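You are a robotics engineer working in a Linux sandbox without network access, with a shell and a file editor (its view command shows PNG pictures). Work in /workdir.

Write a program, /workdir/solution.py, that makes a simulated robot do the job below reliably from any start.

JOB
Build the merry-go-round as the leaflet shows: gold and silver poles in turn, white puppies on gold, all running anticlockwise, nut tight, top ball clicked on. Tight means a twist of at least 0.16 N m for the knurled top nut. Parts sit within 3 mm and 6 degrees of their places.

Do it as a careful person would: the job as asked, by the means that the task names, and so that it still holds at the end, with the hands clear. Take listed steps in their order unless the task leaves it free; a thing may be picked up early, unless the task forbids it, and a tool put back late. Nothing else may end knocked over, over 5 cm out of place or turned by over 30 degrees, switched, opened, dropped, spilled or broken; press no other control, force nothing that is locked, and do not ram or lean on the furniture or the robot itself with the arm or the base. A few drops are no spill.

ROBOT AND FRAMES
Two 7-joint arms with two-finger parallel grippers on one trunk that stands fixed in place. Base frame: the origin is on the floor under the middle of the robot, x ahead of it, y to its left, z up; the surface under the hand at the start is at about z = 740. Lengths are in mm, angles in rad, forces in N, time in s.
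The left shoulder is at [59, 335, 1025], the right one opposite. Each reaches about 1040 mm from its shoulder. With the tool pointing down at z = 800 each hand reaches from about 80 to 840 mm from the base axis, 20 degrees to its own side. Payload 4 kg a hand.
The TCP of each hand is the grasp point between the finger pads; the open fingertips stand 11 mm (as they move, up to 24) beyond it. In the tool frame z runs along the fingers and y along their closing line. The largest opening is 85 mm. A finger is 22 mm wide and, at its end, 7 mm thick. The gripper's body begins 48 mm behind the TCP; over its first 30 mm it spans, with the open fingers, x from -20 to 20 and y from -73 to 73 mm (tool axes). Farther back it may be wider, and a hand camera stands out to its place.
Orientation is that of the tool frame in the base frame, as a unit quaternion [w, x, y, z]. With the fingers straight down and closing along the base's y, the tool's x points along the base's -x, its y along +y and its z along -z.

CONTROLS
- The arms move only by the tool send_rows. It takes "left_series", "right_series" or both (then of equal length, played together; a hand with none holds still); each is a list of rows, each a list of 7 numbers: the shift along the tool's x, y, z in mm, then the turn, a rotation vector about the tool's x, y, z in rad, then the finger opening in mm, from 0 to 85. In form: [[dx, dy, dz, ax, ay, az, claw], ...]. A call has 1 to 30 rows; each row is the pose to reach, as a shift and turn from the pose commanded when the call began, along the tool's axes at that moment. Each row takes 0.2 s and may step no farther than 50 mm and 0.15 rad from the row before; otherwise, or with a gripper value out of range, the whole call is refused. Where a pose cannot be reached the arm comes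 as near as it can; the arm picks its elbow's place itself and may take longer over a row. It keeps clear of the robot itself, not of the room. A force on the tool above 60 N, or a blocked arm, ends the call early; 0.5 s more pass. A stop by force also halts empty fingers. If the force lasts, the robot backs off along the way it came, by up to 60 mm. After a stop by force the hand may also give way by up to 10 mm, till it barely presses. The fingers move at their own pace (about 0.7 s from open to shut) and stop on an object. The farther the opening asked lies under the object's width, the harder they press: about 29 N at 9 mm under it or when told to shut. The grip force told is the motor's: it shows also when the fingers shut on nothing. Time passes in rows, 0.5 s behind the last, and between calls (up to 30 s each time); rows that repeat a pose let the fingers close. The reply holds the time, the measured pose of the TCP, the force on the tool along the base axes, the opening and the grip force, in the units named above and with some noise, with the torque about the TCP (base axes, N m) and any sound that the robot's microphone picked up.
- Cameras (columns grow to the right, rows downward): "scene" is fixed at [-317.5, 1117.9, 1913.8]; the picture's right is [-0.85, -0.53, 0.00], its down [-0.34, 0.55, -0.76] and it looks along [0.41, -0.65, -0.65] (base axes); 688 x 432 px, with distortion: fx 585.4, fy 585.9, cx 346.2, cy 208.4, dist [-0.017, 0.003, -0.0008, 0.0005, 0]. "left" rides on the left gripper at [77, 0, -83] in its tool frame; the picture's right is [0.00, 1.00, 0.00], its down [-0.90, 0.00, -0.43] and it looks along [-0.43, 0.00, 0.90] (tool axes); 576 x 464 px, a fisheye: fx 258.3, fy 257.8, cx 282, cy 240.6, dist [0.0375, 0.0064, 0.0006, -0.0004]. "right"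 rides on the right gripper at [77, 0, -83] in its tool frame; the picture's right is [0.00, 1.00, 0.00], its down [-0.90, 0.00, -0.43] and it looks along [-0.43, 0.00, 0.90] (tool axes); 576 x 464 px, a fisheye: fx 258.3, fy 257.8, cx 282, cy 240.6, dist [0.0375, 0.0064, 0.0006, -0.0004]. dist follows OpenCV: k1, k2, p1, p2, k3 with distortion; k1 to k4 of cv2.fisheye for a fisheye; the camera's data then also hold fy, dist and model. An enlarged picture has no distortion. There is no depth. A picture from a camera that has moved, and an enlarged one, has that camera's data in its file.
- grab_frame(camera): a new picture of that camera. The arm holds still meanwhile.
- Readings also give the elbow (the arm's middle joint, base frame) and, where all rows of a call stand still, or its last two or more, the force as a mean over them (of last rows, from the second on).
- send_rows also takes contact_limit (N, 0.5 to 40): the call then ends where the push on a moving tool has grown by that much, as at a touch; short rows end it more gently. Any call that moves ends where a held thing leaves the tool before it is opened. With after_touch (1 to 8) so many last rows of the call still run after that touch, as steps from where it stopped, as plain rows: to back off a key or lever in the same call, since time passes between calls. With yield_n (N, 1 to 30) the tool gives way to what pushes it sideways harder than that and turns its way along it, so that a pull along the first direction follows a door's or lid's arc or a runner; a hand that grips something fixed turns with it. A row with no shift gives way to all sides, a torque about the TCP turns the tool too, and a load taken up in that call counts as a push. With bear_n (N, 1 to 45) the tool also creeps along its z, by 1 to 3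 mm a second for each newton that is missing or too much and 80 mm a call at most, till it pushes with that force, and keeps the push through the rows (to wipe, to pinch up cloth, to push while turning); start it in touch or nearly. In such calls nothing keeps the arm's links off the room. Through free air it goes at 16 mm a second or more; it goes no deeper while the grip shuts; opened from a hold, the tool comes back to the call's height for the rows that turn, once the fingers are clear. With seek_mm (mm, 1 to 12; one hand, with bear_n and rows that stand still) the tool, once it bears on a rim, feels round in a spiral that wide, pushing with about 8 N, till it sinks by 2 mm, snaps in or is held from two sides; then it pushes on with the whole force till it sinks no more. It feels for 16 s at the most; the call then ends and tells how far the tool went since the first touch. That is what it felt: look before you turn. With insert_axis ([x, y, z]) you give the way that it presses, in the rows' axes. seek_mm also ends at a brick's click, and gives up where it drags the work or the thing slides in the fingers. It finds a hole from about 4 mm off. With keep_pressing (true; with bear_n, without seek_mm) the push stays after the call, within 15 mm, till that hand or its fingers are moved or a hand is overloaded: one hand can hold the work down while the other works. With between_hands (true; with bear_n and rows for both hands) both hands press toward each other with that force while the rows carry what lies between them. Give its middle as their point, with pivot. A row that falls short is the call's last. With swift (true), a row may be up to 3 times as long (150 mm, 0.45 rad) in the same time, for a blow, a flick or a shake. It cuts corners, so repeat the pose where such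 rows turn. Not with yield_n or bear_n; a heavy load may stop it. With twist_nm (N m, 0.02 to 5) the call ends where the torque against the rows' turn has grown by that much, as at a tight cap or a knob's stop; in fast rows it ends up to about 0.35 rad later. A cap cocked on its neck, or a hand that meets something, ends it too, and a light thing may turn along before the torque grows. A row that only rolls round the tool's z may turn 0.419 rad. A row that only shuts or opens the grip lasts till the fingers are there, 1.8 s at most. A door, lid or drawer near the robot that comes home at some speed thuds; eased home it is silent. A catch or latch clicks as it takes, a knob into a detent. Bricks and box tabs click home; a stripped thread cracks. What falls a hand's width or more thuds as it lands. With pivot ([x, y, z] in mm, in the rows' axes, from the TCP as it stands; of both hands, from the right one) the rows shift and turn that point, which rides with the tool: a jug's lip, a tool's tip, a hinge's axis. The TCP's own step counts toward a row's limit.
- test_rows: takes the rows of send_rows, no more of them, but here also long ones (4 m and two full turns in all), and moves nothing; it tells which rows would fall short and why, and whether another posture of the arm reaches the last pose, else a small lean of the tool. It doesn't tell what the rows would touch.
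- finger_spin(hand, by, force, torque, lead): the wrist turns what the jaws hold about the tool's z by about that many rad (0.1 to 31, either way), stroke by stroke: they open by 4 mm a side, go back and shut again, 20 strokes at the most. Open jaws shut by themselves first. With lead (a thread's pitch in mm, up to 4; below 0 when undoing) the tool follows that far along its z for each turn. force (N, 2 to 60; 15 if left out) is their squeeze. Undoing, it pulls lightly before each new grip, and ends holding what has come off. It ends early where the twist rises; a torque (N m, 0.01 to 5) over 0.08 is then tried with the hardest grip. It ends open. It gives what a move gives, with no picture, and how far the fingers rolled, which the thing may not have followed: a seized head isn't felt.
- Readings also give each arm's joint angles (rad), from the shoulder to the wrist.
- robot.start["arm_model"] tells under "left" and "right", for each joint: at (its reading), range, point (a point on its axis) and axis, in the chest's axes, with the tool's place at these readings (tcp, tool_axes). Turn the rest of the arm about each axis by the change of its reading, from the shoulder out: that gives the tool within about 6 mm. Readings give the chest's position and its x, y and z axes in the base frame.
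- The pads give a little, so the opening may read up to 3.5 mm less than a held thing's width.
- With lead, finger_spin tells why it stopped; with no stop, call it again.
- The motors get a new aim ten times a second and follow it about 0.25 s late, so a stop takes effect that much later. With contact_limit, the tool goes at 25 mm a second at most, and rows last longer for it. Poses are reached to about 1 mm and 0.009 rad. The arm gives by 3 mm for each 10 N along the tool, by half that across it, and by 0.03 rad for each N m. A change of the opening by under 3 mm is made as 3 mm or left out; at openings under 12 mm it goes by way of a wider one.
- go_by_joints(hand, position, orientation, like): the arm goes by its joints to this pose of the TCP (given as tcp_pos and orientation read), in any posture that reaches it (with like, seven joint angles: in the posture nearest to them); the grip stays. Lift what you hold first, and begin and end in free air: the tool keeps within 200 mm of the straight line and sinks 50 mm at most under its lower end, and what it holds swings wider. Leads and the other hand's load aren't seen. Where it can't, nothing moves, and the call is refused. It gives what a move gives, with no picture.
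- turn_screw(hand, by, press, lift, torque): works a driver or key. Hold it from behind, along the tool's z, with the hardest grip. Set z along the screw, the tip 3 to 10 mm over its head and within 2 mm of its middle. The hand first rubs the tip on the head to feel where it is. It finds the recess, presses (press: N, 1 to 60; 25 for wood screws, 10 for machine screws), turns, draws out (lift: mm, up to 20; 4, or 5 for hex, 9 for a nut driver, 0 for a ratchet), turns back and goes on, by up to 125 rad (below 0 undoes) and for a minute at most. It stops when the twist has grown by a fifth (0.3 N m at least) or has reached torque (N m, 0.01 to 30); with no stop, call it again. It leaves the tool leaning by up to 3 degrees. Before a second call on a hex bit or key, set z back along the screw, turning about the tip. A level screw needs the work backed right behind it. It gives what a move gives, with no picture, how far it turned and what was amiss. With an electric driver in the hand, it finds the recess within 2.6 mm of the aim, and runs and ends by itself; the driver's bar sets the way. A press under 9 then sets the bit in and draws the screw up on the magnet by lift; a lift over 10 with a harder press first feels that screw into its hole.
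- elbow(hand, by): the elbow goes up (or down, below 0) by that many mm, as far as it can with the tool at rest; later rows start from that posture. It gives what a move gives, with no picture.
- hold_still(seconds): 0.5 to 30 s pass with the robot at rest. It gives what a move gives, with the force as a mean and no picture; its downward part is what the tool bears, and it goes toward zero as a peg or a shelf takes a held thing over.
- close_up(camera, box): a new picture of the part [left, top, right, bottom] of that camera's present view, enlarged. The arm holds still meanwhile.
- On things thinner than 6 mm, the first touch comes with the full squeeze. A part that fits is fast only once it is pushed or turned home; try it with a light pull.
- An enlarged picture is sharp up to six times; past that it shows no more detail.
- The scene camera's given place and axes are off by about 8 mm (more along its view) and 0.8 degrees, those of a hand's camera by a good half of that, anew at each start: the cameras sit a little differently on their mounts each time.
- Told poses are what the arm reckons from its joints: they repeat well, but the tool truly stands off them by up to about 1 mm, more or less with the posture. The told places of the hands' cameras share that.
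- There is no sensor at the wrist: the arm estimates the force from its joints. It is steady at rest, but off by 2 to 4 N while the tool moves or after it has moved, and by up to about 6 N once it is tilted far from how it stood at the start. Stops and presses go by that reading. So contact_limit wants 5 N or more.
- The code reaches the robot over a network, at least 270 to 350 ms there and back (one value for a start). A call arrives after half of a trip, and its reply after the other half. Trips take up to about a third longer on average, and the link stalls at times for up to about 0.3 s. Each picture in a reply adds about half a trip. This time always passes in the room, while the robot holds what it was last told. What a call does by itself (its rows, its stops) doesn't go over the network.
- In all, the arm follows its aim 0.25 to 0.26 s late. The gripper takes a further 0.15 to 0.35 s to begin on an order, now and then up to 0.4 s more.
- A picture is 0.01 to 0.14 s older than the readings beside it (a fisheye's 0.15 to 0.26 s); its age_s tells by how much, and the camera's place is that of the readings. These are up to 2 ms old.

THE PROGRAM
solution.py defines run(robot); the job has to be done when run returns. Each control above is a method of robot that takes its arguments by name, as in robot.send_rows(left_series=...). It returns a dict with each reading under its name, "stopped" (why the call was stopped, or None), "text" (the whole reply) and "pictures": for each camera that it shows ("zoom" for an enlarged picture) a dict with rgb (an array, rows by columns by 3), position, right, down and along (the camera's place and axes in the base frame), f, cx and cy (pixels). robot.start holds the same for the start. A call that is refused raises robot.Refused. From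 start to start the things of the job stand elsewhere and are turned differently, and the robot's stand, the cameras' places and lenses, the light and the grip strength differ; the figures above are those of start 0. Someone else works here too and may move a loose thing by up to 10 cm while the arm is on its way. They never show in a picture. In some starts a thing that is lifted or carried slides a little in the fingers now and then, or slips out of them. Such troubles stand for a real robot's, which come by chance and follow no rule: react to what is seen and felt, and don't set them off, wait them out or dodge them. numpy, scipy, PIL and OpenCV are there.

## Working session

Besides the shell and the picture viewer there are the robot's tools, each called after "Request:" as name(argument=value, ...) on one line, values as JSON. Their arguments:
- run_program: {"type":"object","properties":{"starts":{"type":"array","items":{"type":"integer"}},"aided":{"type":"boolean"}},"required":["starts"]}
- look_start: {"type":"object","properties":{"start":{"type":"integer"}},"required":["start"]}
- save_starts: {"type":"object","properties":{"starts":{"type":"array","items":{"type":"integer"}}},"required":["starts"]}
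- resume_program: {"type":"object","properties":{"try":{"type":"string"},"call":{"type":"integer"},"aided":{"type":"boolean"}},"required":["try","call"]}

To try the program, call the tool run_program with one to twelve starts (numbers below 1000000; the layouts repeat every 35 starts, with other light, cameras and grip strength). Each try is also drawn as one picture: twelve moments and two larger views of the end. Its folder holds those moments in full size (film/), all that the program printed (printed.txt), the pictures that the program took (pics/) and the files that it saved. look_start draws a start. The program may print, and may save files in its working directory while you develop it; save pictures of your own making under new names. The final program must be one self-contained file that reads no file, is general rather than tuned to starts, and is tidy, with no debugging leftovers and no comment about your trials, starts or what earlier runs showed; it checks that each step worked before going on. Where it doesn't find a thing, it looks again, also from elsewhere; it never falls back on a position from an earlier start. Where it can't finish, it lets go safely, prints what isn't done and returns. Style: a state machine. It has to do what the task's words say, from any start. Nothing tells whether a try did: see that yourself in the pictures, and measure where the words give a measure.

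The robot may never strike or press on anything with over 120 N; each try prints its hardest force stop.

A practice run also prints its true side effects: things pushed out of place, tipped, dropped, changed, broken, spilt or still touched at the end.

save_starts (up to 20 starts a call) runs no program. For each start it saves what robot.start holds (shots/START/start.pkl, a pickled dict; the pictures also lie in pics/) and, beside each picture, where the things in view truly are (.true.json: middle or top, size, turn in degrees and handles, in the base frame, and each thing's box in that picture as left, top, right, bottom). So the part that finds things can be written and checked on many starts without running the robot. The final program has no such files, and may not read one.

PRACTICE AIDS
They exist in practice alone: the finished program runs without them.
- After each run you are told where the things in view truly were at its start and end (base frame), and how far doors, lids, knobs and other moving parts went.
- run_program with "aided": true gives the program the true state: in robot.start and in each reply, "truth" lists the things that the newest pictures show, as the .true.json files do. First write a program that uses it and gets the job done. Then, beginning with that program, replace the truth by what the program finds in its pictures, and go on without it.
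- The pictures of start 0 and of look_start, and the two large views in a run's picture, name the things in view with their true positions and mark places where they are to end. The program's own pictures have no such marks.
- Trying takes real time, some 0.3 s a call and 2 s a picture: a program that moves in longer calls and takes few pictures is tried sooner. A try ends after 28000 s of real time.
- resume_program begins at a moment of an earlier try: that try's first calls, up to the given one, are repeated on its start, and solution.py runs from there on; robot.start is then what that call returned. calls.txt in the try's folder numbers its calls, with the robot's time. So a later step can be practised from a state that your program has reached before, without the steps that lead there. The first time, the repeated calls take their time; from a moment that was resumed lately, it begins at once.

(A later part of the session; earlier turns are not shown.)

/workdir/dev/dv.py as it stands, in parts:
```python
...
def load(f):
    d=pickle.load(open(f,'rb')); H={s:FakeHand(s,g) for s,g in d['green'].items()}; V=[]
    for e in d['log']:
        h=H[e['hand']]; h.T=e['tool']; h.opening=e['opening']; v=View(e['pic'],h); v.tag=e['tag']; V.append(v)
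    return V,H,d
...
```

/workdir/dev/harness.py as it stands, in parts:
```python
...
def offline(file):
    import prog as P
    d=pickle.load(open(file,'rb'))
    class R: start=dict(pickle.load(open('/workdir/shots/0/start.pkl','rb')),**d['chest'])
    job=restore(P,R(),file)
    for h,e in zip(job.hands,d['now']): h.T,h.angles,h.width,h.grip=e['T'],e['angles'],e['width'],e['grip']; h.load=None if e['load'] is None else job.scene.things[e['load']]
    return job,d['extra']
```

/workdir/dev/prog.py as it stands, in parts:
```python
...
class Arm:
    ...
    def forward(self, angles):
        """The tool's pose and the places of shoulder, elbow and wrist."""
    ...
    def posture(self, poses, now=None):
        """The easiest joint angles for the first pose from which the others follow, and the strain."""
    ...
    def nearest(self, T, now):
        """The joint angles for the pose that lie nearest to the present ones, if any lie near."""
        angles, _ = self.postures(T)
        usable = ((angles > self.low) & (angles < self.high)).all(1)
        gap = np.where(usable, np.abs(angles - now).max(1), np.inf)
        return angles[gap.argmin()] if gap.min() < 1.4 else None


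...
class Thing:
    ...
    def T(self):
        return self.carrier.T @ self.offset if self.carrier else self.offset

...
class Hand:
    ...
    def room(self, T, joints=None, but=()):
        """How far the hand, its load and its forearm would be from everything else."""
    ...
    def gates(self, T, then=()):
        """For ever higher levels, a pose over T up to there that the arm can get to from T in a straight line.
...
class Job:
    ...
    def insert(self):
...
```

View /workdir/dev/m1.png

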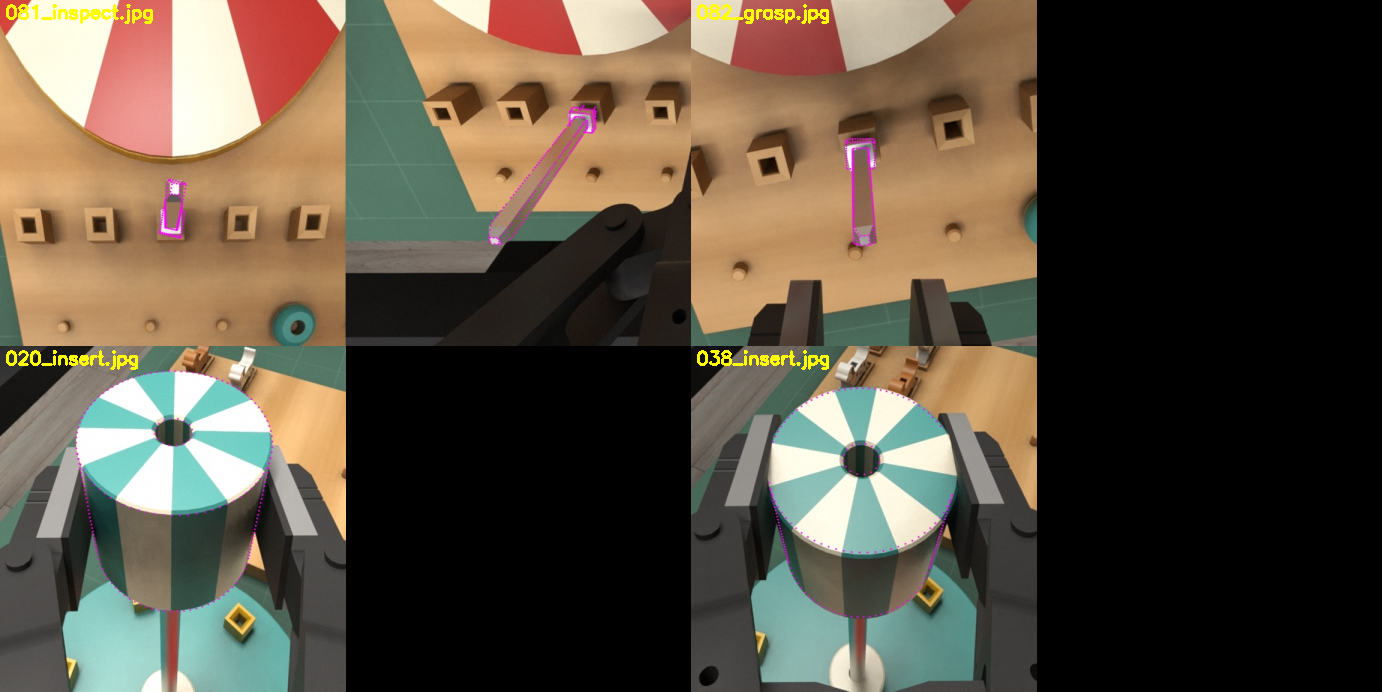

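```bash
cd /workdir/dev; ls ../runs/026_*/stuck_*; cat > t27.py <<'E'
import sys,harness,numpy as np
from prog import *
np.set_printoptions(precision=2,suppress=True,linewidth=170)
for f in sys.argv[1:]:
    job,x=harness.offline(f); h=[h for h in job.hands if h.side==x['side']][0]; goal,then=x['goal'],x['then']
    o=job.hands[h is job.hands[0]]
    print(f,h.side,'load',h.load and h.load.kind.name,'at',h.T[:3,3],'z',h.T[:3,2],'q',h.angles,'room',h.room(h.T),'other',o.T[:3,3])
    a,s=h.arm.posture([goal,*then],h.angles); print('  goal',goal[:3,3],goal[:3,2],a,s,h.room(goal))
    tried=None
    for start,end in zip(h.gates(h.T),h.gates(goal,then)):
        if tried==(start[2,3],end[2,3]): continue
        tried=start[2,3],end[2,3]
        last=h.arm.posture([end,goal,*then],h.angles)[0]; first=h.arm.nearest(start,h.angles)
        info=''
        if first is not None:
            count=int(np.abs(last-first).max()/0.06)+2; path=[h.arm.forward(q) for q in np.linspace(first,last,count)]; places=np.array([T[:3,3] for T,_ in path])
            info=f'dev {np.linalg.norm(places-np.linspace(places[0],places[-1],count),axis=1).max():.0f} sink {min(places[0,2],places[-1,2])-places[:,2].min():.0f} room {min(h.room(T,j) for T,j in path):.0f}'
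        print('  ',start[:3,3],round(h.room(start)),end[:3,3],round(h.room(end)),first,last,info)
E
python3 t27.py ../runs/026_start8/stuck_{80,93,339}.pkl ../runs/026_start6/stuck_*.pkl | cut -c1-230
```

```text
../runs/026_start6/stuck_101.pkl
../runs/026_start6/stuck_87.pkl
../runs/026_start8/stuck_339.pkl
../runs/026_start8/stuck_341.pkl
../runs/026_start8/stuck_721.pkl
../runs/026_start8/stuck_80.pkl
../runs/026_start8/stuck_93.pkl
../runs/026_start9/stuck_574.pkl
../runs/026_start8/stuck_80.pkl left load None at [ 331.6 -230.   840.2] z [-0.  0. -1.] q [ 0.84  1.03 -0.7   1.04  0.62  1.26  2.2 ] room 30 other [ 299.2 -460.3 1084. ]
  goal [ 371.32 -251.69  830.2 ] [ 0.24  0.24 -0.94] [ 1.17  1.21 -0.26  0.53  0.55  1.59  1.03] 4.190872470959579 -21.28991216650502
   [ 331.6 -230.   840.2] 30 [ 371.32 -251.69  830.2 ] -21 [ 0.84  1.03 -0.72  1.03  0.63  1.28  2.2 ] [ 1.17  1.21 -0.26  0.53  0.55  1.59  1.03] dev 17 sink 6 room -26
   [ 331.6 -230.   870. ] 30 [ 371.32 -251.69  830.2 ] -21 [ 0.84  1.   -0.72  1.    0.61  1.34  2.22] [ 1.17  1.21 -0.26  0.53  0.55  1.59  1.03] dev 15 sink 0 room -26
   [ 331.6 -230.   900. ] 30 [ 371.32 -251.69  830.2 ] -21 [ 0.89  0.94 -0.59  0.95  0.48  1.37  2.29] [ 1.17  1.21 -0.26  0.53  0.55  1.59  1.03] dev 10 sink 0 room -26
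   [ 331.6 -230.   930. ] 30 [ 352.55 -216.37  930.  ] 15 [ 0.9   0.92 -0.59  0.89  0.46  1.44  2.31] [ 1.15  1.   -0.28  0.7   0.53  1.65  1.02] dev 8 sink 6 room 11
   [ 331.6 -230.   960. ] 30 [ 352.55 -216.37  960.  ] 15 [ 0.91  0.9  -0.59  0.83  0.45  1.52  2.33] [ 1.16  0.99 -0.28  0.62  0.53  1.73  1.06] dev 8 sink 6 room 11
   [ 331.6 -230.   990. ] 30 [ 352.55 -216.37  990.  ] 15 [ 0.98  0.87 -0.44  0.74  0.33  1.58  2.39] [ 1.17  0.99 -0.27  0.52  0.54  1.82  1.1 ] dev 6 sink 4 room 11
   [ 331.6 -230.  1020. ] 30 [ 352.55 -216.37 1020.  ] 11 [ 1.04  0.86 -0.29  0.64  0.22  1.67  2.46] [ 1.24  1.   -0.    0.38  0.33  1.9   1.21] dev 8 sink 4 room 7
   [ 331.6 -230.  1050. ] 30 [ 329.08 -172.22 1050.  ] 25 [ 1.02  0.88 -0.42  0.5   0.33  1.79  2.44] [ 1.15  0.81 -0.3   0.71  0.52  1.83  1.07] dev 5 sink 3 room 21
   [ 314.24 -193.96 1080.  ] 30 [ 329.08 -172.22 1080.  ] 14 [ 1.02  0.73 -0.31  0.69  0.21  1.74  2.45] [ 1.17  0.82 -0.29  0.58  0.53  1.93  1.12] dev 5 sink 4 room 9
   [ 314.24 -193.96 1110.  ] 30 [ 329.08 -172.22 1080.  ] 14 [ 1.08  0.75 -0.15  0.54  0.1   1.86  2.5 ] [ 1.17  0.82 -0.29  0.58  0.53  1.93  1.12] dev 5 sink 0 room 9
   [ 292.55 -148.92 1140.  ] 30 [ 329.08 -172.22 1080.  ] 14 [ 1.05  0.59 -0.17  0.74  0.1   1.82  2.49] [ 1.17  0.82 -0.29  0.58  0.53  1.93  1.12] dev 3 sink 0 room 9
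   [ 292.55 -148.92 1170.  ] 30 [ 329.08 -172.22 1080.  ] 14 [ 1.07  0.63 -0.16  0.58  0.1   1.94  2.5 ] [ 1.17  0.82 -0.29  0.58  0.53  1.93  1.12] dev 3 sink 0 room 9
../runs/026_start8/stuck_93.pkl left load bearing ring at [ 371.2 -252.4  882.8] z [ 0.25  0.23 -0.94] q [ 1.18  1.15 -0.19  0.51  0.48  1.65  1.1 ] room -17.163040824202895 other [ 299.2 -460.3 1084. ]
  goal [417.56 500.65 779.07] [-0.33  0.09 -0.94] [-0.07  0.81  0.34  1.73 -0.06  0.92  0.65] 0.3938842871701158 11.0
   [ 371.2 -252.4  882.8] -17 [417.56 500.65 780.  ] 12 [ 1.2   1.17 -0.13  0.45  0.43  1.67  1.13] [-0.07  0.8   0.34  1.73 -0.06  0.92  0.65] dev 187 sink 0 room -22
   [ 371.2 -252.4  882.8] -17 [417.56 500.65 810.  ] 30 [ 1.2   1.17 -0.13  0.45  0.43  1.67  1.13] [-0.06  0.75  0.36  1.72 -0.05  0.99  0.66] dev 187 sink 0 room -22
   [ 371.2 -252.4  882.8] -17 [417.56 500.65 840.  ] 30 [ 1.2   1.17 -0.13  0.45  0.43  1.67  1.13] [-0.05  0.7   0.38  1.7  -0.04  1.07  0.66] dev 186 sink 0 room -22
   [ 371.2 -252.4  882.8] -17 [417.56 500.65 870.  ] 30 [ 1.2   1.17 -0.13  0.45  0.43  1.67  1.13] [-0.04  0.65  0.4   1.67 -0.03  1.14  0.67] dev 185 sink 0 room -22
   [ 371.2 -252.4  882.8] -17 [417.56 500.65 900.  ] 30 [ 1.2   1.17 -0.13  0.45  0.43  1.67  1.13] [-0.02  0.6   0.41  1.64 -0.02  1.22  0.68] dev 185 sink 0 room -22
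   [ 352.45 -217.07  930.  ] 16 [417.56 500.65 930.  ] 30 [ 1.19  0.98 -0.14  0.71  0.43  1.61  1.08] [-0.01  0.56  0.43  1.6  -0.01  1.3   0.68] dev 165 sink 0 room 1
   [ 352.45 -217.07  960.  ] 16 [417.56 500.65 960.  ] 30 [ 1.16  0.98 -0.28  0.63  0.54  1.71  1.07] [-0.    0.53  0.45  1.55 -0.    1.38  0.69] dev 164 sink 0 room 10
   [ 352.45 -217.07  990.  ] 16 [417.56 500.65 990.  ] 30 [ 1.17  0.98 -0.27  0.54  0.54  1.8   1.12] [0.   0.5  0.46 1.49 0.01 1.46 0.7 ] dev 166 sink 0 room 12
   [ 352.45 -217.07 1020.  ] 13 [ 417.56  500.65 1020.  ] 30 [ 1.24  0.99 -0.    0.4   0.33  1.88  1.22] [0.01 0.47 0.47 1.43 0.01 1.55 0.71] dev 172 sink 0 room 8
   [ 329.01 -172.9  1050.  ] 26 [ 417.56  500.65 1050.  ] 30 [ 1.1   0.81 -0.45  0.72  0.63  1.84  1.04] [0.01 0.46 0.48 1.36 0.02 1.64 0.72] dev 144 sink 0 room 22
   [ 329.01 -172.9  1080.  ] 14 [ 417.56  500.65 1080.  ] 30 [ 1.13  0.82 -0.44  0.6   0.64  1.94  1.09] [0.   0.44 0.48 1.28 0.03 1.72 0.72] dev 146 sink 0 room 11
   [ 329.01 -172.9  1080.  ] 14 [ 417.56  500.65 1110.  ] 30 [ 1.13  0.82 -0.44  0.6   0.64  1.94  1.09] [-0.01  0.43  0.47  1.2   0.04  1.81  0.74] dev 145 sink 0 room 11
   [ 329.01 -172.9  1080.  ] 14 [ 417.56  500.65 1140.  ] 30 [ 1.13  0.82 -0.44  0.6   0.64  1.94  1.09] [-0.03  0.43  0.46  1.1   0.05  1.91  0.75] dev 145 sink 0 room 11
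   [ 329.01 -172.9  1080.  ] 14 [ 335.83  462.96 1170.  ] 30 [ 1.13  0.82 -0.44  0.6   0.64  1.94  1.09] [0.31 0.24 0.77 1.31 0.07 1.92 0.74] dev 145 sink 0 room 11
../runs/026_start8/stuck_339.pkl right load drum at [ 450.7 -460.   849.6] z [ 0.06  0.96 -0.27] q [-1.19  1.29 -0.65  1.35 -0.32  1.51  2.33] room 30 other [ 299.9  460.1 1085.1]
  goal [454.4  -52.72 908.35] [ 0.32  0.91 -0.26] [-0.71  1.23 -1.06  2.36 -2.33  0.46 -2.44] 3.1239344117640986 29.981776011172656
   [ 450.7 -460.   849.6] 30 [454.4  -52.72 908.35] 30 [-1.18  1.26 -0.64  1.38 -0.35  1.5   2.35] [-0.71  1.23 -1.06  2.36 -2.33  0.46 -2.44] dev 195 sink 0 room 30
   [ 450.7 -460.   870. ] 30 [454.4  -52.72 908.35] 30 [-1.19  1.22 -0.65  1.39 -0.36  1.51  2.33] [-0.71  1.23 -1.06  2.36 -2.33  0.46 -2.44] dev 194 sink 0 room 30
   [ 450.7 -460.   900. ] 30 [454.4  -52.72 908.35] 30 [-1.2   1.17 -0.67  1.41 -0.38  1.54  2.29] [-0.71  1.23 -1.06  2.36 -2.33  0.46 -2.44] dev 194 sink 0 room 30
   [ 450.7 -460.   930. ] 30 [454.4  -52.72 930.  ] 30 [-1.26  1.17 -0.82  1.41 -0.32  1.54  2.18] [-0.73  1.17 -1.12  2.36 -2.34  0.43 -2.49] dev 201 sink 0 room 30
   [ 450.7 -460.   960. ] 30 [454.4  -52.72 960.  ] 30 [-1.27  1.12 -0.84  1.41 -0.35  1.57  2.14] [-0.76  1.1  -1.19  2.36 -2.33  0.39 -2.59] dev 204 sink 0 room 30
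   [ 450.7 -460.   990. ] 30 [454.4  -52.72 990.  ] 30 [-1.28  1.07 -0.86  1.4  -0.37  1.6   2.1 ] [-0.83  1.12 -1.37  2.35 -2.6   0.26 -2.4 ] dev 239 sink 0 room 30
   [ 450.7 -460.  1020. ] 30 [ 454.4   -52.72 1020.  ] 30 [-1.29  1.03 -0.89  1.39 -0.4   1.63  2.06] [-0.87  1.05 -1.45  2.33 -2.56  0.2  -2.52] dev 242 sink 0 room 30
   [ 450.7 -460.  1050. ] 30 [ 454.4   -52.72 1050.  ] 30 [-1.29  0.99 -0.91  1.37 -0.43  1.67  2.02] [-0.91  0.99 -1.53  2.3  -2.45  0.15 -2.71] dev 237 sink 0 room 30
   [ 450.7 -460.  1080. ] 30 [ 454.4   -52.72 1050.  ] 30 [-1.3   0.95 -0.93  1.34 -0.46  1.71  1.97] [-0.91  0.99 -1.53  2.3  -2.45  0.15 -2.71] dev 239 sink 0 room 30
   [ 450.7 -460.  1110. ] 30 [ 454.4   -52.72 1050.  ] 30 [-1.3   0.91 -0.95  1.3  -0.49  1.75  1.92] [-0.91  0.99 -1.53  2.3  -2.45  0.15 -2.71] dev 242 sink 0 room 30
   [ 450.7 -460.  1140. ] 30 [ 454.4   -52.72 1050.  ] 30 [-1.3   0.88 -0.96  1.26 -0.52  1.8   1.87] [-0.91  0.99 -1.53  2.3  -2.45  0.15 -2.71] dev 246 sink 0 room 30
   [ 450.7 -460.  1170. ] 30 [ 454.4   -52.72 1050.  ] 30 [-1.24  0.8  -0.83  1.21 -0.63  1.89  1.89] [-0.91  0.99 -1.53  2.3  -2.45  0.15 -2.71] dev 249 sink 0 room 30
   [ 450.7 -460.  1200. ] 30 [ 454.4   -52.72 1050.  ] 30 [-1.23  0.77 -0.84  1.15 -0.67  1.93  1.82] [-0.91  0.99 -1.53  2.3  -2.45  0.15 -2.71] dev 255 sink 0 room 30
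   [ 450.7 -460.  1230. ] 30 [ 454.4   -52.72 1050.  ] 30 [-1.16  0.72 -0.69  1.08 -0.78  2.03  1.81] [-0.91  0.99 -1.53  2.3  -2.45  0.15 -2.71] dev 262 sink 0 room 30
../runs/026_start6/stuck_101.pkl left load None at [ 234.9 -155.9  838.2] z [-0.  0. -1.] q [ 1.23  0.7   0.    1.55 -0.    0.89  0.86] room 30 other [ 300.9 -459.8 1084.9]
  goal [ 315.05 -209.66  830.14] [ 0.28  0.5  -0.82] [1.36 1.32 0.13 0.41 0.31 1.86 0.81] 5.93122065996697 -35.48736869753705
   [ 234.9 -155.9  838.2] 30 [ 315.05 -209.66  830.14] -35 [ 1.23  0.71  0.    1.53 -0.    0.9   0.85] [1.36 1.32 0.13 0.41 0.31 1.86 0.81] dev 26 sink 4 room -37
   [ 234.9 -155.9  840. ] 30 [ 315.05 -209.66  840.  ] -36 [ 1.23  0.71  0.    1.53 -0.    0.9   0.85] [1.36 1.31 0.13 0.39 0.31 1.88 0.81] dev 27 sink 8 room -37
   [ 234.9 -155.9  870. ] 30 [ 315.05 -209.66  840.  ] -36 [ 1.23  0.67  0.    1.5  -0.    0.98  0.85] [1.36 1.31 0.13 0.39 0.31 1.88 0.81] dev 25 sink 0 room -37
   [ 234.9 -155.9  900. ] 30 [ 315.05 -209.66  840.  ] -36 [ 1.23  0.63  0.    1.46 -0.    1.05  0.85] [1.36 1.31 0.13 0.39 0.31 1.88 0.81] dev 24 sink 0 room -37
   [ 234.9 -155.9  930. ] 30 [ 315.05 -209.66  840.  ] -36 [ 1.23  0.6   0.    1.42 -0.    1.13  0.85] [1.36 1.31 0.13 0.39 0.31 1.88 0.81] dev 24 sink 0 room -37
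   [ 234.9 -155.9  960. ] 30 [ 315.05 -209.66  840.  ] -36 [ 1.23  0.57  0.    1.36 -0.    1.21  0.85] [1.36 1.31 0.13 0.39 0.31 1.88 0.81] dev 23 sink 0 room -37
   [ 234.9 -155.9  990. ] 30 [ 315.05 -209.66  840.  ] -36 [ 1.23  0.54  0.    1.3  -0.    1.3   0.85] [1.36 1.31 0.13 0.39 0.31 1.88 0.81] dev 23 sink 0 room -37
   [ 234.9 -155.9 1020. ] 30 [ 315.05 -209.66  840.  ] -36 [ 1.23  0.53  0.    1.23 -0.    1.38  0.85] [1.36 1.31 0.13 0.39 0.31 1.88 0.81] dev 23 sink 0 room -37
   [ 234.9 -155.9 1050. ] 30 [ 315.05 -209.66  840.  ] -36 [ 1.23  0.52  0.    1.15 -0.    1.47  0.85] [1.36 1.31 0.13 0.39 0.31 1.88 0.81] dev 23 sink 0 room -37
   [ 234.9 -155.9 1080. ] 30 [ 315.05 -209.66  840.  ] -36 [ 1.23  0.51  0.    1.07 -0.    1.57  0.85] [1.36 1.31 0.13 0.39 0.31 1.88 0.81] dev 23 sink 0 room -37
   [ 234.9 -155.9 1110. ] 30 [ 315.05 -209.66  840.  ] -36 [ 1.23  0.52  0.    0.96 -0.    1.66  0.85] [1.36 1.31 0.13 0.39 0.31 1.88 0.81] dev 24 sink 0 room -37
   [ 234.9 -155.9 1140. ] 30 [ 315.05 -209.66  840.  ] -36 [ 1.23  0.53  0.    0.85 -0.    1.77  0.85] [1.36 1.31 0.13 0.39 0.31 1.88 0.81] dev 25 sink 0 room -37
   [ 234.9 -155.9 1170. ] 30 [ 315.05 -209.66  840.  ] -36 [ 1.23  0.55  0.    0.7  -0.    1.89  0.85] [1.36 1.31 0.13 0.39 0.31 1.88 0.81] dev 26 sink 0 room -37
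   [ 221.67 -118.15 1200.  ] 30 [ 315.05 -209.66  840.  ] -36 [ 1.23  0.45  0.    0.77 -0.    1.92  0.85] [1.36 1.31 0.13 0.39 0.31 1.88 0.81] dev 34 sink 0 room -37
../runs/026_start6/stuck_87.pkl left load None at [ 236.1 -155.3  839. ] z [-0.  0. -1.] q [ 1.09  0.72 -0.22  1.54  0.18  0.91  0.72] room 30 other [ 300.9 -459.8 1084.9]
  goal [ 314.91 -209.85  829.97] [ 0.28  0.5  -0.82] [1.36 1.32 0.13 0.4  0.31 1.86 0.81] 5.942476316489193 -35.54294118556365
   [ 236.1 -155.3  839. ] 30 [ 314.91 -209.85  829.97] -36 [ 1.12  0.72 -0.18  1.53  0.15  0.91  0.74] [1.36 1.32 0.13 0.4  0.31 1.86 0.81] dev 33 sink 5 room -37
   [ 236.1 -155.3  840. ] 30 [ 314.91 -209.85  840.  ] -36 [ 1.12  0.71 -0.18  1.53  0.15  0.91  0.74] [1.36 1.31 0.13 0.39 0.31 1.88 0.81] dev 34 sink 9 room -37
   [ 236.1 -155.3  870. ] 30 [ 314.91 -209.85  840.  ] -36 [ 1.12  0.67 -0.19  1.5   0.14  0.98  0.75] [1.36 1.31 0.13 0.39 0.31 1.88 0.81] dev 32 sink 0 room -37
   [ 236.1 -155.3  900. ] 30 [ 314.91 -209.85  840.  ] -36 [ 1.11  0.63 -0.19  1.46  0.13  1.06  0.75] [1.36 1.31 0.13 0.39 0.31 1.88 0.81] dev 30 sink 0 room -37
   [ 236.1 -155.3  930. ] 30 [ 314.91 -209.85  840.  ] -36 [ 1.23  0.59  0.    1.42 -0.    1.13  0.86] [1.36 1.31 0.13 0.39 0.31 1.88 0.81] dev 24 sink 0 room -37
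   [ 236.1 -155.3  960. ] 30 [ 314.91 -209.85  840.  ] -36 [ 1.23  0.57  0.    1.36 -0.    1.21  0.86] [1.36 1.31 0.13 0.39 0.31 1.88 0.81] dev 23 sink 0 room -37
   [ 236.1 -155.3  990. ] 30 [ 314.91 -209.85  840.  ] -36 [ 1.23  0.54  0.    1.3  -0.    1.3   0.86] [1.36 1.31 0.13 0.39 0.31 1.88 0.81] dev 23 sink 0 room -37
   [ 236.1 -155.3 1020. ] 30 [ 314.91 -209.85  840.  ] -36 [ 1.23  0.53  0.    1.23 -0.    1.38  0.86] [1.36 1.31 0.13 0.39 0.31 1.88 0.81] dev 23 sink 0 room -37
   [ 236.1 -155.3 1050. ] 30 [ 314.91 -209.85  840.  ] -36 [ 1.23  0.52  0.    1.16 -0.    1.47  0.86] [1.36 1.31 0.13 0.39 0.31 1.88 0.81] dev 23 sink 0 room -37
   [ 236.1 -155.3 1080. ] 30 [ 314.91 -209.85  840.  ] -36 [ 1.23  0.51  0.    1.07 -0.    1.57  0.86] [1.36 1.31 0.13 0.39 0.31 1.88 0.81] dev 24 sink 0 room -37
   [ 236.1 -155.3 1110. ] 30 [ 314.91 -209.85  840.  ] -36 [ 1.23  0.51  0.    0.97 -0.    1.66  0.86] [1.36 1.31 0.13 0.39 0.31 1.88 0.81] dev 24 sink 0 room -37
   [ 236.1 -155.3 1140. ] 30 [ 314.91 -209.85  840.  ] -36 [ 1.23  0.53  0.    0.85 -0.    1.77  0.86] [1.36 1.31 0.13 0.39 0.31 1.88 0.81] dev 25 sink 0 room -37
   [ 236.1 -155.3 1170. ] 30 [ 314.91 -209.85  840.  ] -36 [ 1.23  0.55  0.    0.71 -0.    1.89  0.86] [1.36 1.31 0.13 0.39 0.31 1.88 0.81] dev 26 sink 0 room -37
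   [ 222.77 -117.59 1200.  ] 30 [ 314.91 -209.85  840.  ] -36 [ 1.23  0.45  0.    0.77 -0.    1.92  0.86] [1.36 1.31 0.13 0.39 0.31 1.88 0.81] dev 34 sink 0 room -37
```

```bash
cd /workdir; sed -n 215,228p runs/026_start8/calls.txt; cat > solution.py <<'E'
import sys; sys.path.insert(0,'/workdir/dev')
import numpy as np
from scipy.spatial.transform import Rotation
def run(robot):
    st=dict(robot.hold_still(seconds=1))
    def show(tag,r): print(tag,r['right_tcp_pos'],'F',r['right_contact_force'],'M',r['right_wrist_torque'],r['right_width'],r['stopped'])
    show('start',st)
    def move(d,n=2,**k):
        nonlocal st
        w,x,y,z=st['right_orientation']; R=Rotation.from_quat([x,y,z,w]).as_matrix(); l=R.T@np.array(d,float)
        rows=[[*(l*(i+1)/n).tolist(),0,0,0,0.0] for i in range(n)]; st=robot.send_rows(right_series=rows+rows[-1:]*2,**k); show(str(d),st)
    robot.grab_frame(camera='right'); robot.grab_frame(camera='scene')
    for off in [(0,0),(0.8,0),(-0.8,0),(0,0.8),(0,-0.8)]:
        move([off[0],off[1],6]); z=st['right_tcp_pos'][2]
        move([0,0,-14],4,contact_limit=9)
        move([-off[0],-off[1],954-st['right_tcp_pos'][2]+0.5])
    move([0,0,5]); move([0,0,-16],6,contact_limit=20)
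E
```

```text
215 496.9 s send_rows
216 499.0 s send_rows
217 501.9 s send_rows
218 510.0 s go_by_joints
219 517.5 s go_by_joints
220 518.9 s send_rows
221 519.3 s close_up
222 520.2 s test_rows
223 521.8 s send_rows
224 524.3 s send_rows
225 526.3 s send_rows
226 527.7 s send_rows
227 529.8 s send_rows
228 531.0 s send_rows
```

Request:
resume_program(try="026_start8", call=226, aided=true)

```text
start 8: the program ran to its end; ended at 560 s after 20 calls; force stops 0; side effects: ride drum is still touched; picture: runs/027_start8/film.png
truly, at the start (base frame, mm): round red base middle [481.0, 25.0, 847.0], turned -92.0 degrees; white bearing ring middle [369.0, -254.0, 762.0], turned -90.0 degrees; teal turntable middle [543.0, 260.0, 772.0], turned -90.0 degrees; gold pole middle [423.0, -145.0, 806.0], turned -90.0 degrees; white wooden puppy middle [417.0, 337.0, 777.0], turned -90.0 degrees; silver pole middle [423.0, -183.0, 806.0], turned -90.0 degrees; brown wooden puppy middle [417.0, 259.0, 777.0], turned -90.0 degrees; gold pole middle [423.0, -259.0, 806.0], turned -90.0 degrees; white wooden puppy middle [417.0, 181.0, 777.0], turned -90.0 degrees; silver pole middle [423.0, -221.0, 806.0], turned -90.0 degrees; brown wooden puppy middle [365.0, 337.0, 777.0], turned -90.0 degrees; gold pole middle [423.0, -297.0, 806.0], turned -90.0 degrees; white wooden puppy middle [365.0, 259.0, 777.0], turned -90.0 degrees; silver pole middle [423.0, -335.0, 806.0], turned -90.0 degrees; brown wooden puppy middle [365.0, 181.0, 777.0], turned -90.0 degrees; striped drum middle [408.0, -71.0, 763.0], turned -10.0 degrees
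truly, at the end (base frame, mm): round red base middle [481.0, 25.0, 847.0], turned -92.0 degrees; white bearing ring middle [481.0, 25.0, 768.0], turned 132.0 degrees; teal turntable middle [480.0, 25.0, 786.0], turned -108.0 degrees; gold pole middle [423.0, -145.0, 806.0], turned -90.0 degrees; white wooden puppy middle [417.0, 337.0, 777.0], turned -90.0 degrees; silver pole middle [423.0, -183.0, 806.0], turned -90.0 degrees; brown wooden puppy middle [417.0, 259.0, 777.0], turned -90.0 degrees; gold pole middle [423.0, -259.0, 806.0], turned -90.0 degrees; white wooden puppy middle [417.0, 181.0, 777.0], turned -90.0 degrees; silver pole middle [423.0, -221.0, 806.0], turned -90.0 degrees; brown wooden puppy middle [365.0, 337.0, 777.0], turned -90.0 degrees; gold pole middle [423.0, -297.0, 806.0], turned -90.0 degrees; white wooden puppy middle [365.0, 259.0, 777.0], turned -90.0 degrees; silver pole middle [423.0, -335.0, 806.0], turned -90.0 degrees; brown wooden puppy middle [365.0, 181.0, 777.0], turned -90.0 degrees; striped drum middle [481.0, 25.0, 942.0], turned 114.0 degrees
start [487.8, 13.7, 954.1] F [1.2, 0.2, -3.1] M [0.68, 0.11, 0.24] 45.5 None
[0, 0, 6] [487.7, 13.8, 960.1] F [1.3, 0.1, -2.9] M [0.67, 0.08, 0.26] 45.5 None
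[0, 0, -14] [487.6, 13.9, 953.8] F [1.9, 1.4, -2.5] M [0.59, 0.14, 0.56] 45.5 stopped in row 5 (right hand): the force on the tool changed by as much as was asked; the commanded pose now lies on the row's line, as far along as the tool got
[0, 0, 0.7000000000000455] [487.7, 13.9, 954.8] F [1.8, 1.1, -2.8] M [0.6, 0.1, 0.56] 45.5 None
[0.8, 0, 6] [488.2, 13.8, 960.4] F [1.4, 0.8, -3.7] M [0.73, 0.28, 0.49] 45.5 None
[0, 0, -14] [488.2, 13.5, 953.9] F [1.8, -0.3, -1.8] M [0.69, 0.19, 0.55] 45.5 stopped in row 5 (right hand): the force on the tool changed by as much as was asked; the commanded pose now lies on the row's line, as far along as the tool got
[-0.8, 0, 0.6000000000000227] [487.4, 14.2, 954.5] F [3.3, -0.6, -4.0] M [0.84, 0.24, 0.56] 45.5 None
[-0.8, 0, 6] [486.9, 14.2, 960.2] F [1.6, -0.5, -3.7] M [0.68, 0.2, 0.23] 45.5 None
[0, 0, -14] [487.2, 14.2, 946.2] F [2.2, 0.7, -3.1] M [0.69, 0.22, 0.59] 45.5 None
[0.8, 0, 8.299999999999955] [488.2, 13.7, 954.7] F [1.1, 0.7, -4.5] M [0.76, 0.33, 0.25] 45.5 None
[0, 0.8, 6] [487.2, 14.8, 960.6] F [2.3, 0.6, -3.4] M [0.72, 0.22, 0.34] 45.5 None
[0, 0, -14] [487.5, 14.6, 953.7] F [1.5, -0.1, -1.8] M [0.66, 0.13, 0.43] 45.5 stopped in row 5 (right hand): the force on the tool changed by as much as was asked; the commanded pose now lies on the row's line, as far along as the tool got
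[0, -0.8, 0.7999999999999545] [487.4, 14.6, 954.8] F [1.8, -0.7, -2.6] M [0.63, 0.1, 0.41] 45.5 None
[0, -0.8, 6] [487.6, 13.2, 960.4] F [1.4, -0.7, -3.4] M [0.75, 0.13, 0.34] 45.5 None
[0, 0, -14] [487.6, 13.7, 946.5] F [2.7, -0.1, -3.6] M [0.75, 0.2, 0.59] 45.5 None
[0, 0.8, 8.0] [487.5, 13.7, 954.6] F [1.2, -0.1, -4.0] M [0.7, 0.16, 0.31] 45.5 None
[0, 0, 5] [487.9, 13.6, 959.1] F [2.6, 0.4, -2.0] M [0.47, 0.13, 0.45] 45.5 None
[0, 0, -16] [487.8, 13.9, 943.6] F [1.5, -0.5, -4.1] M [0.79, 0.2, 0.44] 45.5 None
```

```bash
cd /workdir; grep -H "slipped out" runs/0[12]*/log.txt | cut -c1-120; grep -H "left the tool" runs/0[12]*/log.txt | sed 's/stopped=.*F=/F=/' | cut -c1-170; grep -B8 -A6 "stuck_574" runs/026_start9/log.txt | cut -c1-260
```

```text
runs/015_start7/log.txt:  !! grasp: the silver pole slipped out of the fingers
runs/016_start7/log.txt:   travel stuck the silver pole slipped out of the fingers stuck_392.pkl
runs/016_start7/log.txt:  !! aim: the silver pole slipped out of the fingers
runs/020_start7/log.txt:  !! grasp: the nut slipped out of the fingers
runs/024_start1/log.txt:  !! grasp: the gold pole slipped out of the fingers
runs/024_start1/log.txt:  !! search: the brown puppy slipped out of the fingers
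runs/026_start10/log.txt:  !! grasp: the nut slipped out of the fingers
runs/026_start15/log.txt:  !! insert: the spacer slipped out of the fingers
runs/026_start6/log.txt:  !! grasp: the gold pole slipped out of the fingers
runs/026_start8/log.txt:  !! grasp: the silver pole slipped out of the fingers
runs/026_start9/log.txt:  !! grasp: the drum slipped out of the fingers
runs/014_start7/log.txt:   call 297 send_rows F=[2.2, -2.9, -0.1] w=0.0 p=[471.9, -201.8, 894.8]
runs/015_start7/log.txt:   call 418 send_rows F=[1.4, 1.0, -0.4] w=0.0 p=[544.2, 99.0, 918.3]
runs/016_start7/log.txt:   call 392 go_by_joints F=[1.1, -0.5, 0.4] w=0.0 p=[678.5, -96.5, 904.7]
runs/020_start7/log.txt:   call 1004 send_rows F=[0.7, -0.1, -0.6] w=0.0 p=[610.7, -329.5, 809.1]
runs/024_start1/log.txt:   call 419 send_rows F=[-0.2, 1.2, -1.3] w=0.0 p=[473.0, -144.4, 897.0]
runs/024_start1/log.txt:   call 1238 go_by_joints F=[-3.2, 2.0, 3.6] w=0.0 p=[459.1, 454.4, 1001.0]
runs/026_start10/log.txt:   call 795 send_rows F=[1.8, 1.8, -1.3] w=0.0 p=[492.1, -455.0, 807.5]
runs/026_start15/log.txt:   call 199 go_by_joints F=[-1.1, 0.1, 0.9] w=0.0 p=[389.2, -181.5, 988.8]
runs/026_start6/log.txt:   call 429 send_rows F=[-0.9, -0.6, 0.9] w=0.0 p=[380.4, -247.4, 895.0]
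runs/026_start8/log.txt:   call 696 send_rows F=[1.1, 0.4, 1.2] w=0.0 p=[424.2, -220.8, 897.6]
runs/026_start9/log.txt:   call 184 send_rows F=[-1.6, 0.5, -0.7] w=34.1 p=[263.4, -119.7, 814.3]
   truth leans [('g', 39, 0), ('s', -21, 0), ('g', -80, 0), ('s', -140, 0), ('g', 160, 0), ('s', 100, 0)] table -80.0 0
[553 t=1111 real=1418] choose brown puppy
[553 t=1111 real=1419] aim brown puppy
   loc#90 q=0.84 at [426.5 -61.8 785.7] d=[0.2 0.  0.3] rot=[-0.  0. -0.] lean=0.3 true-[0.4 0.9 0.5]
   loc#91 q=0.67 at [415.9   1.4 783.4] d=[-0.   0.2  0.6] rot=[ 0.2 -0.1  0. ] lean=0.2 true-[0.1 0.5 0.6]
  !! aim: the silver pole does not stand in its socket
[560 t=1124 real=1433] recover brown puppy
[560 t=1124 real=1433] search brown puppy
   travel stuck the left arm did not arrive: None stuck_574.pkl
  !! search: the left arm did not arrive: None
    moved: []
[574 t=1150 real=1456] recover brown puppy
[574 t=1150 real=1456] next_step brown puppy
   truth leans [('g', 39, 0), ('s', -21, 0), ('g', -80, 0), ('s', -140, 0), ('g', 160, 0), ('s', 100, 0)] table -80.0 0
[574 t=1150 real=1456] choose brown puppy
```

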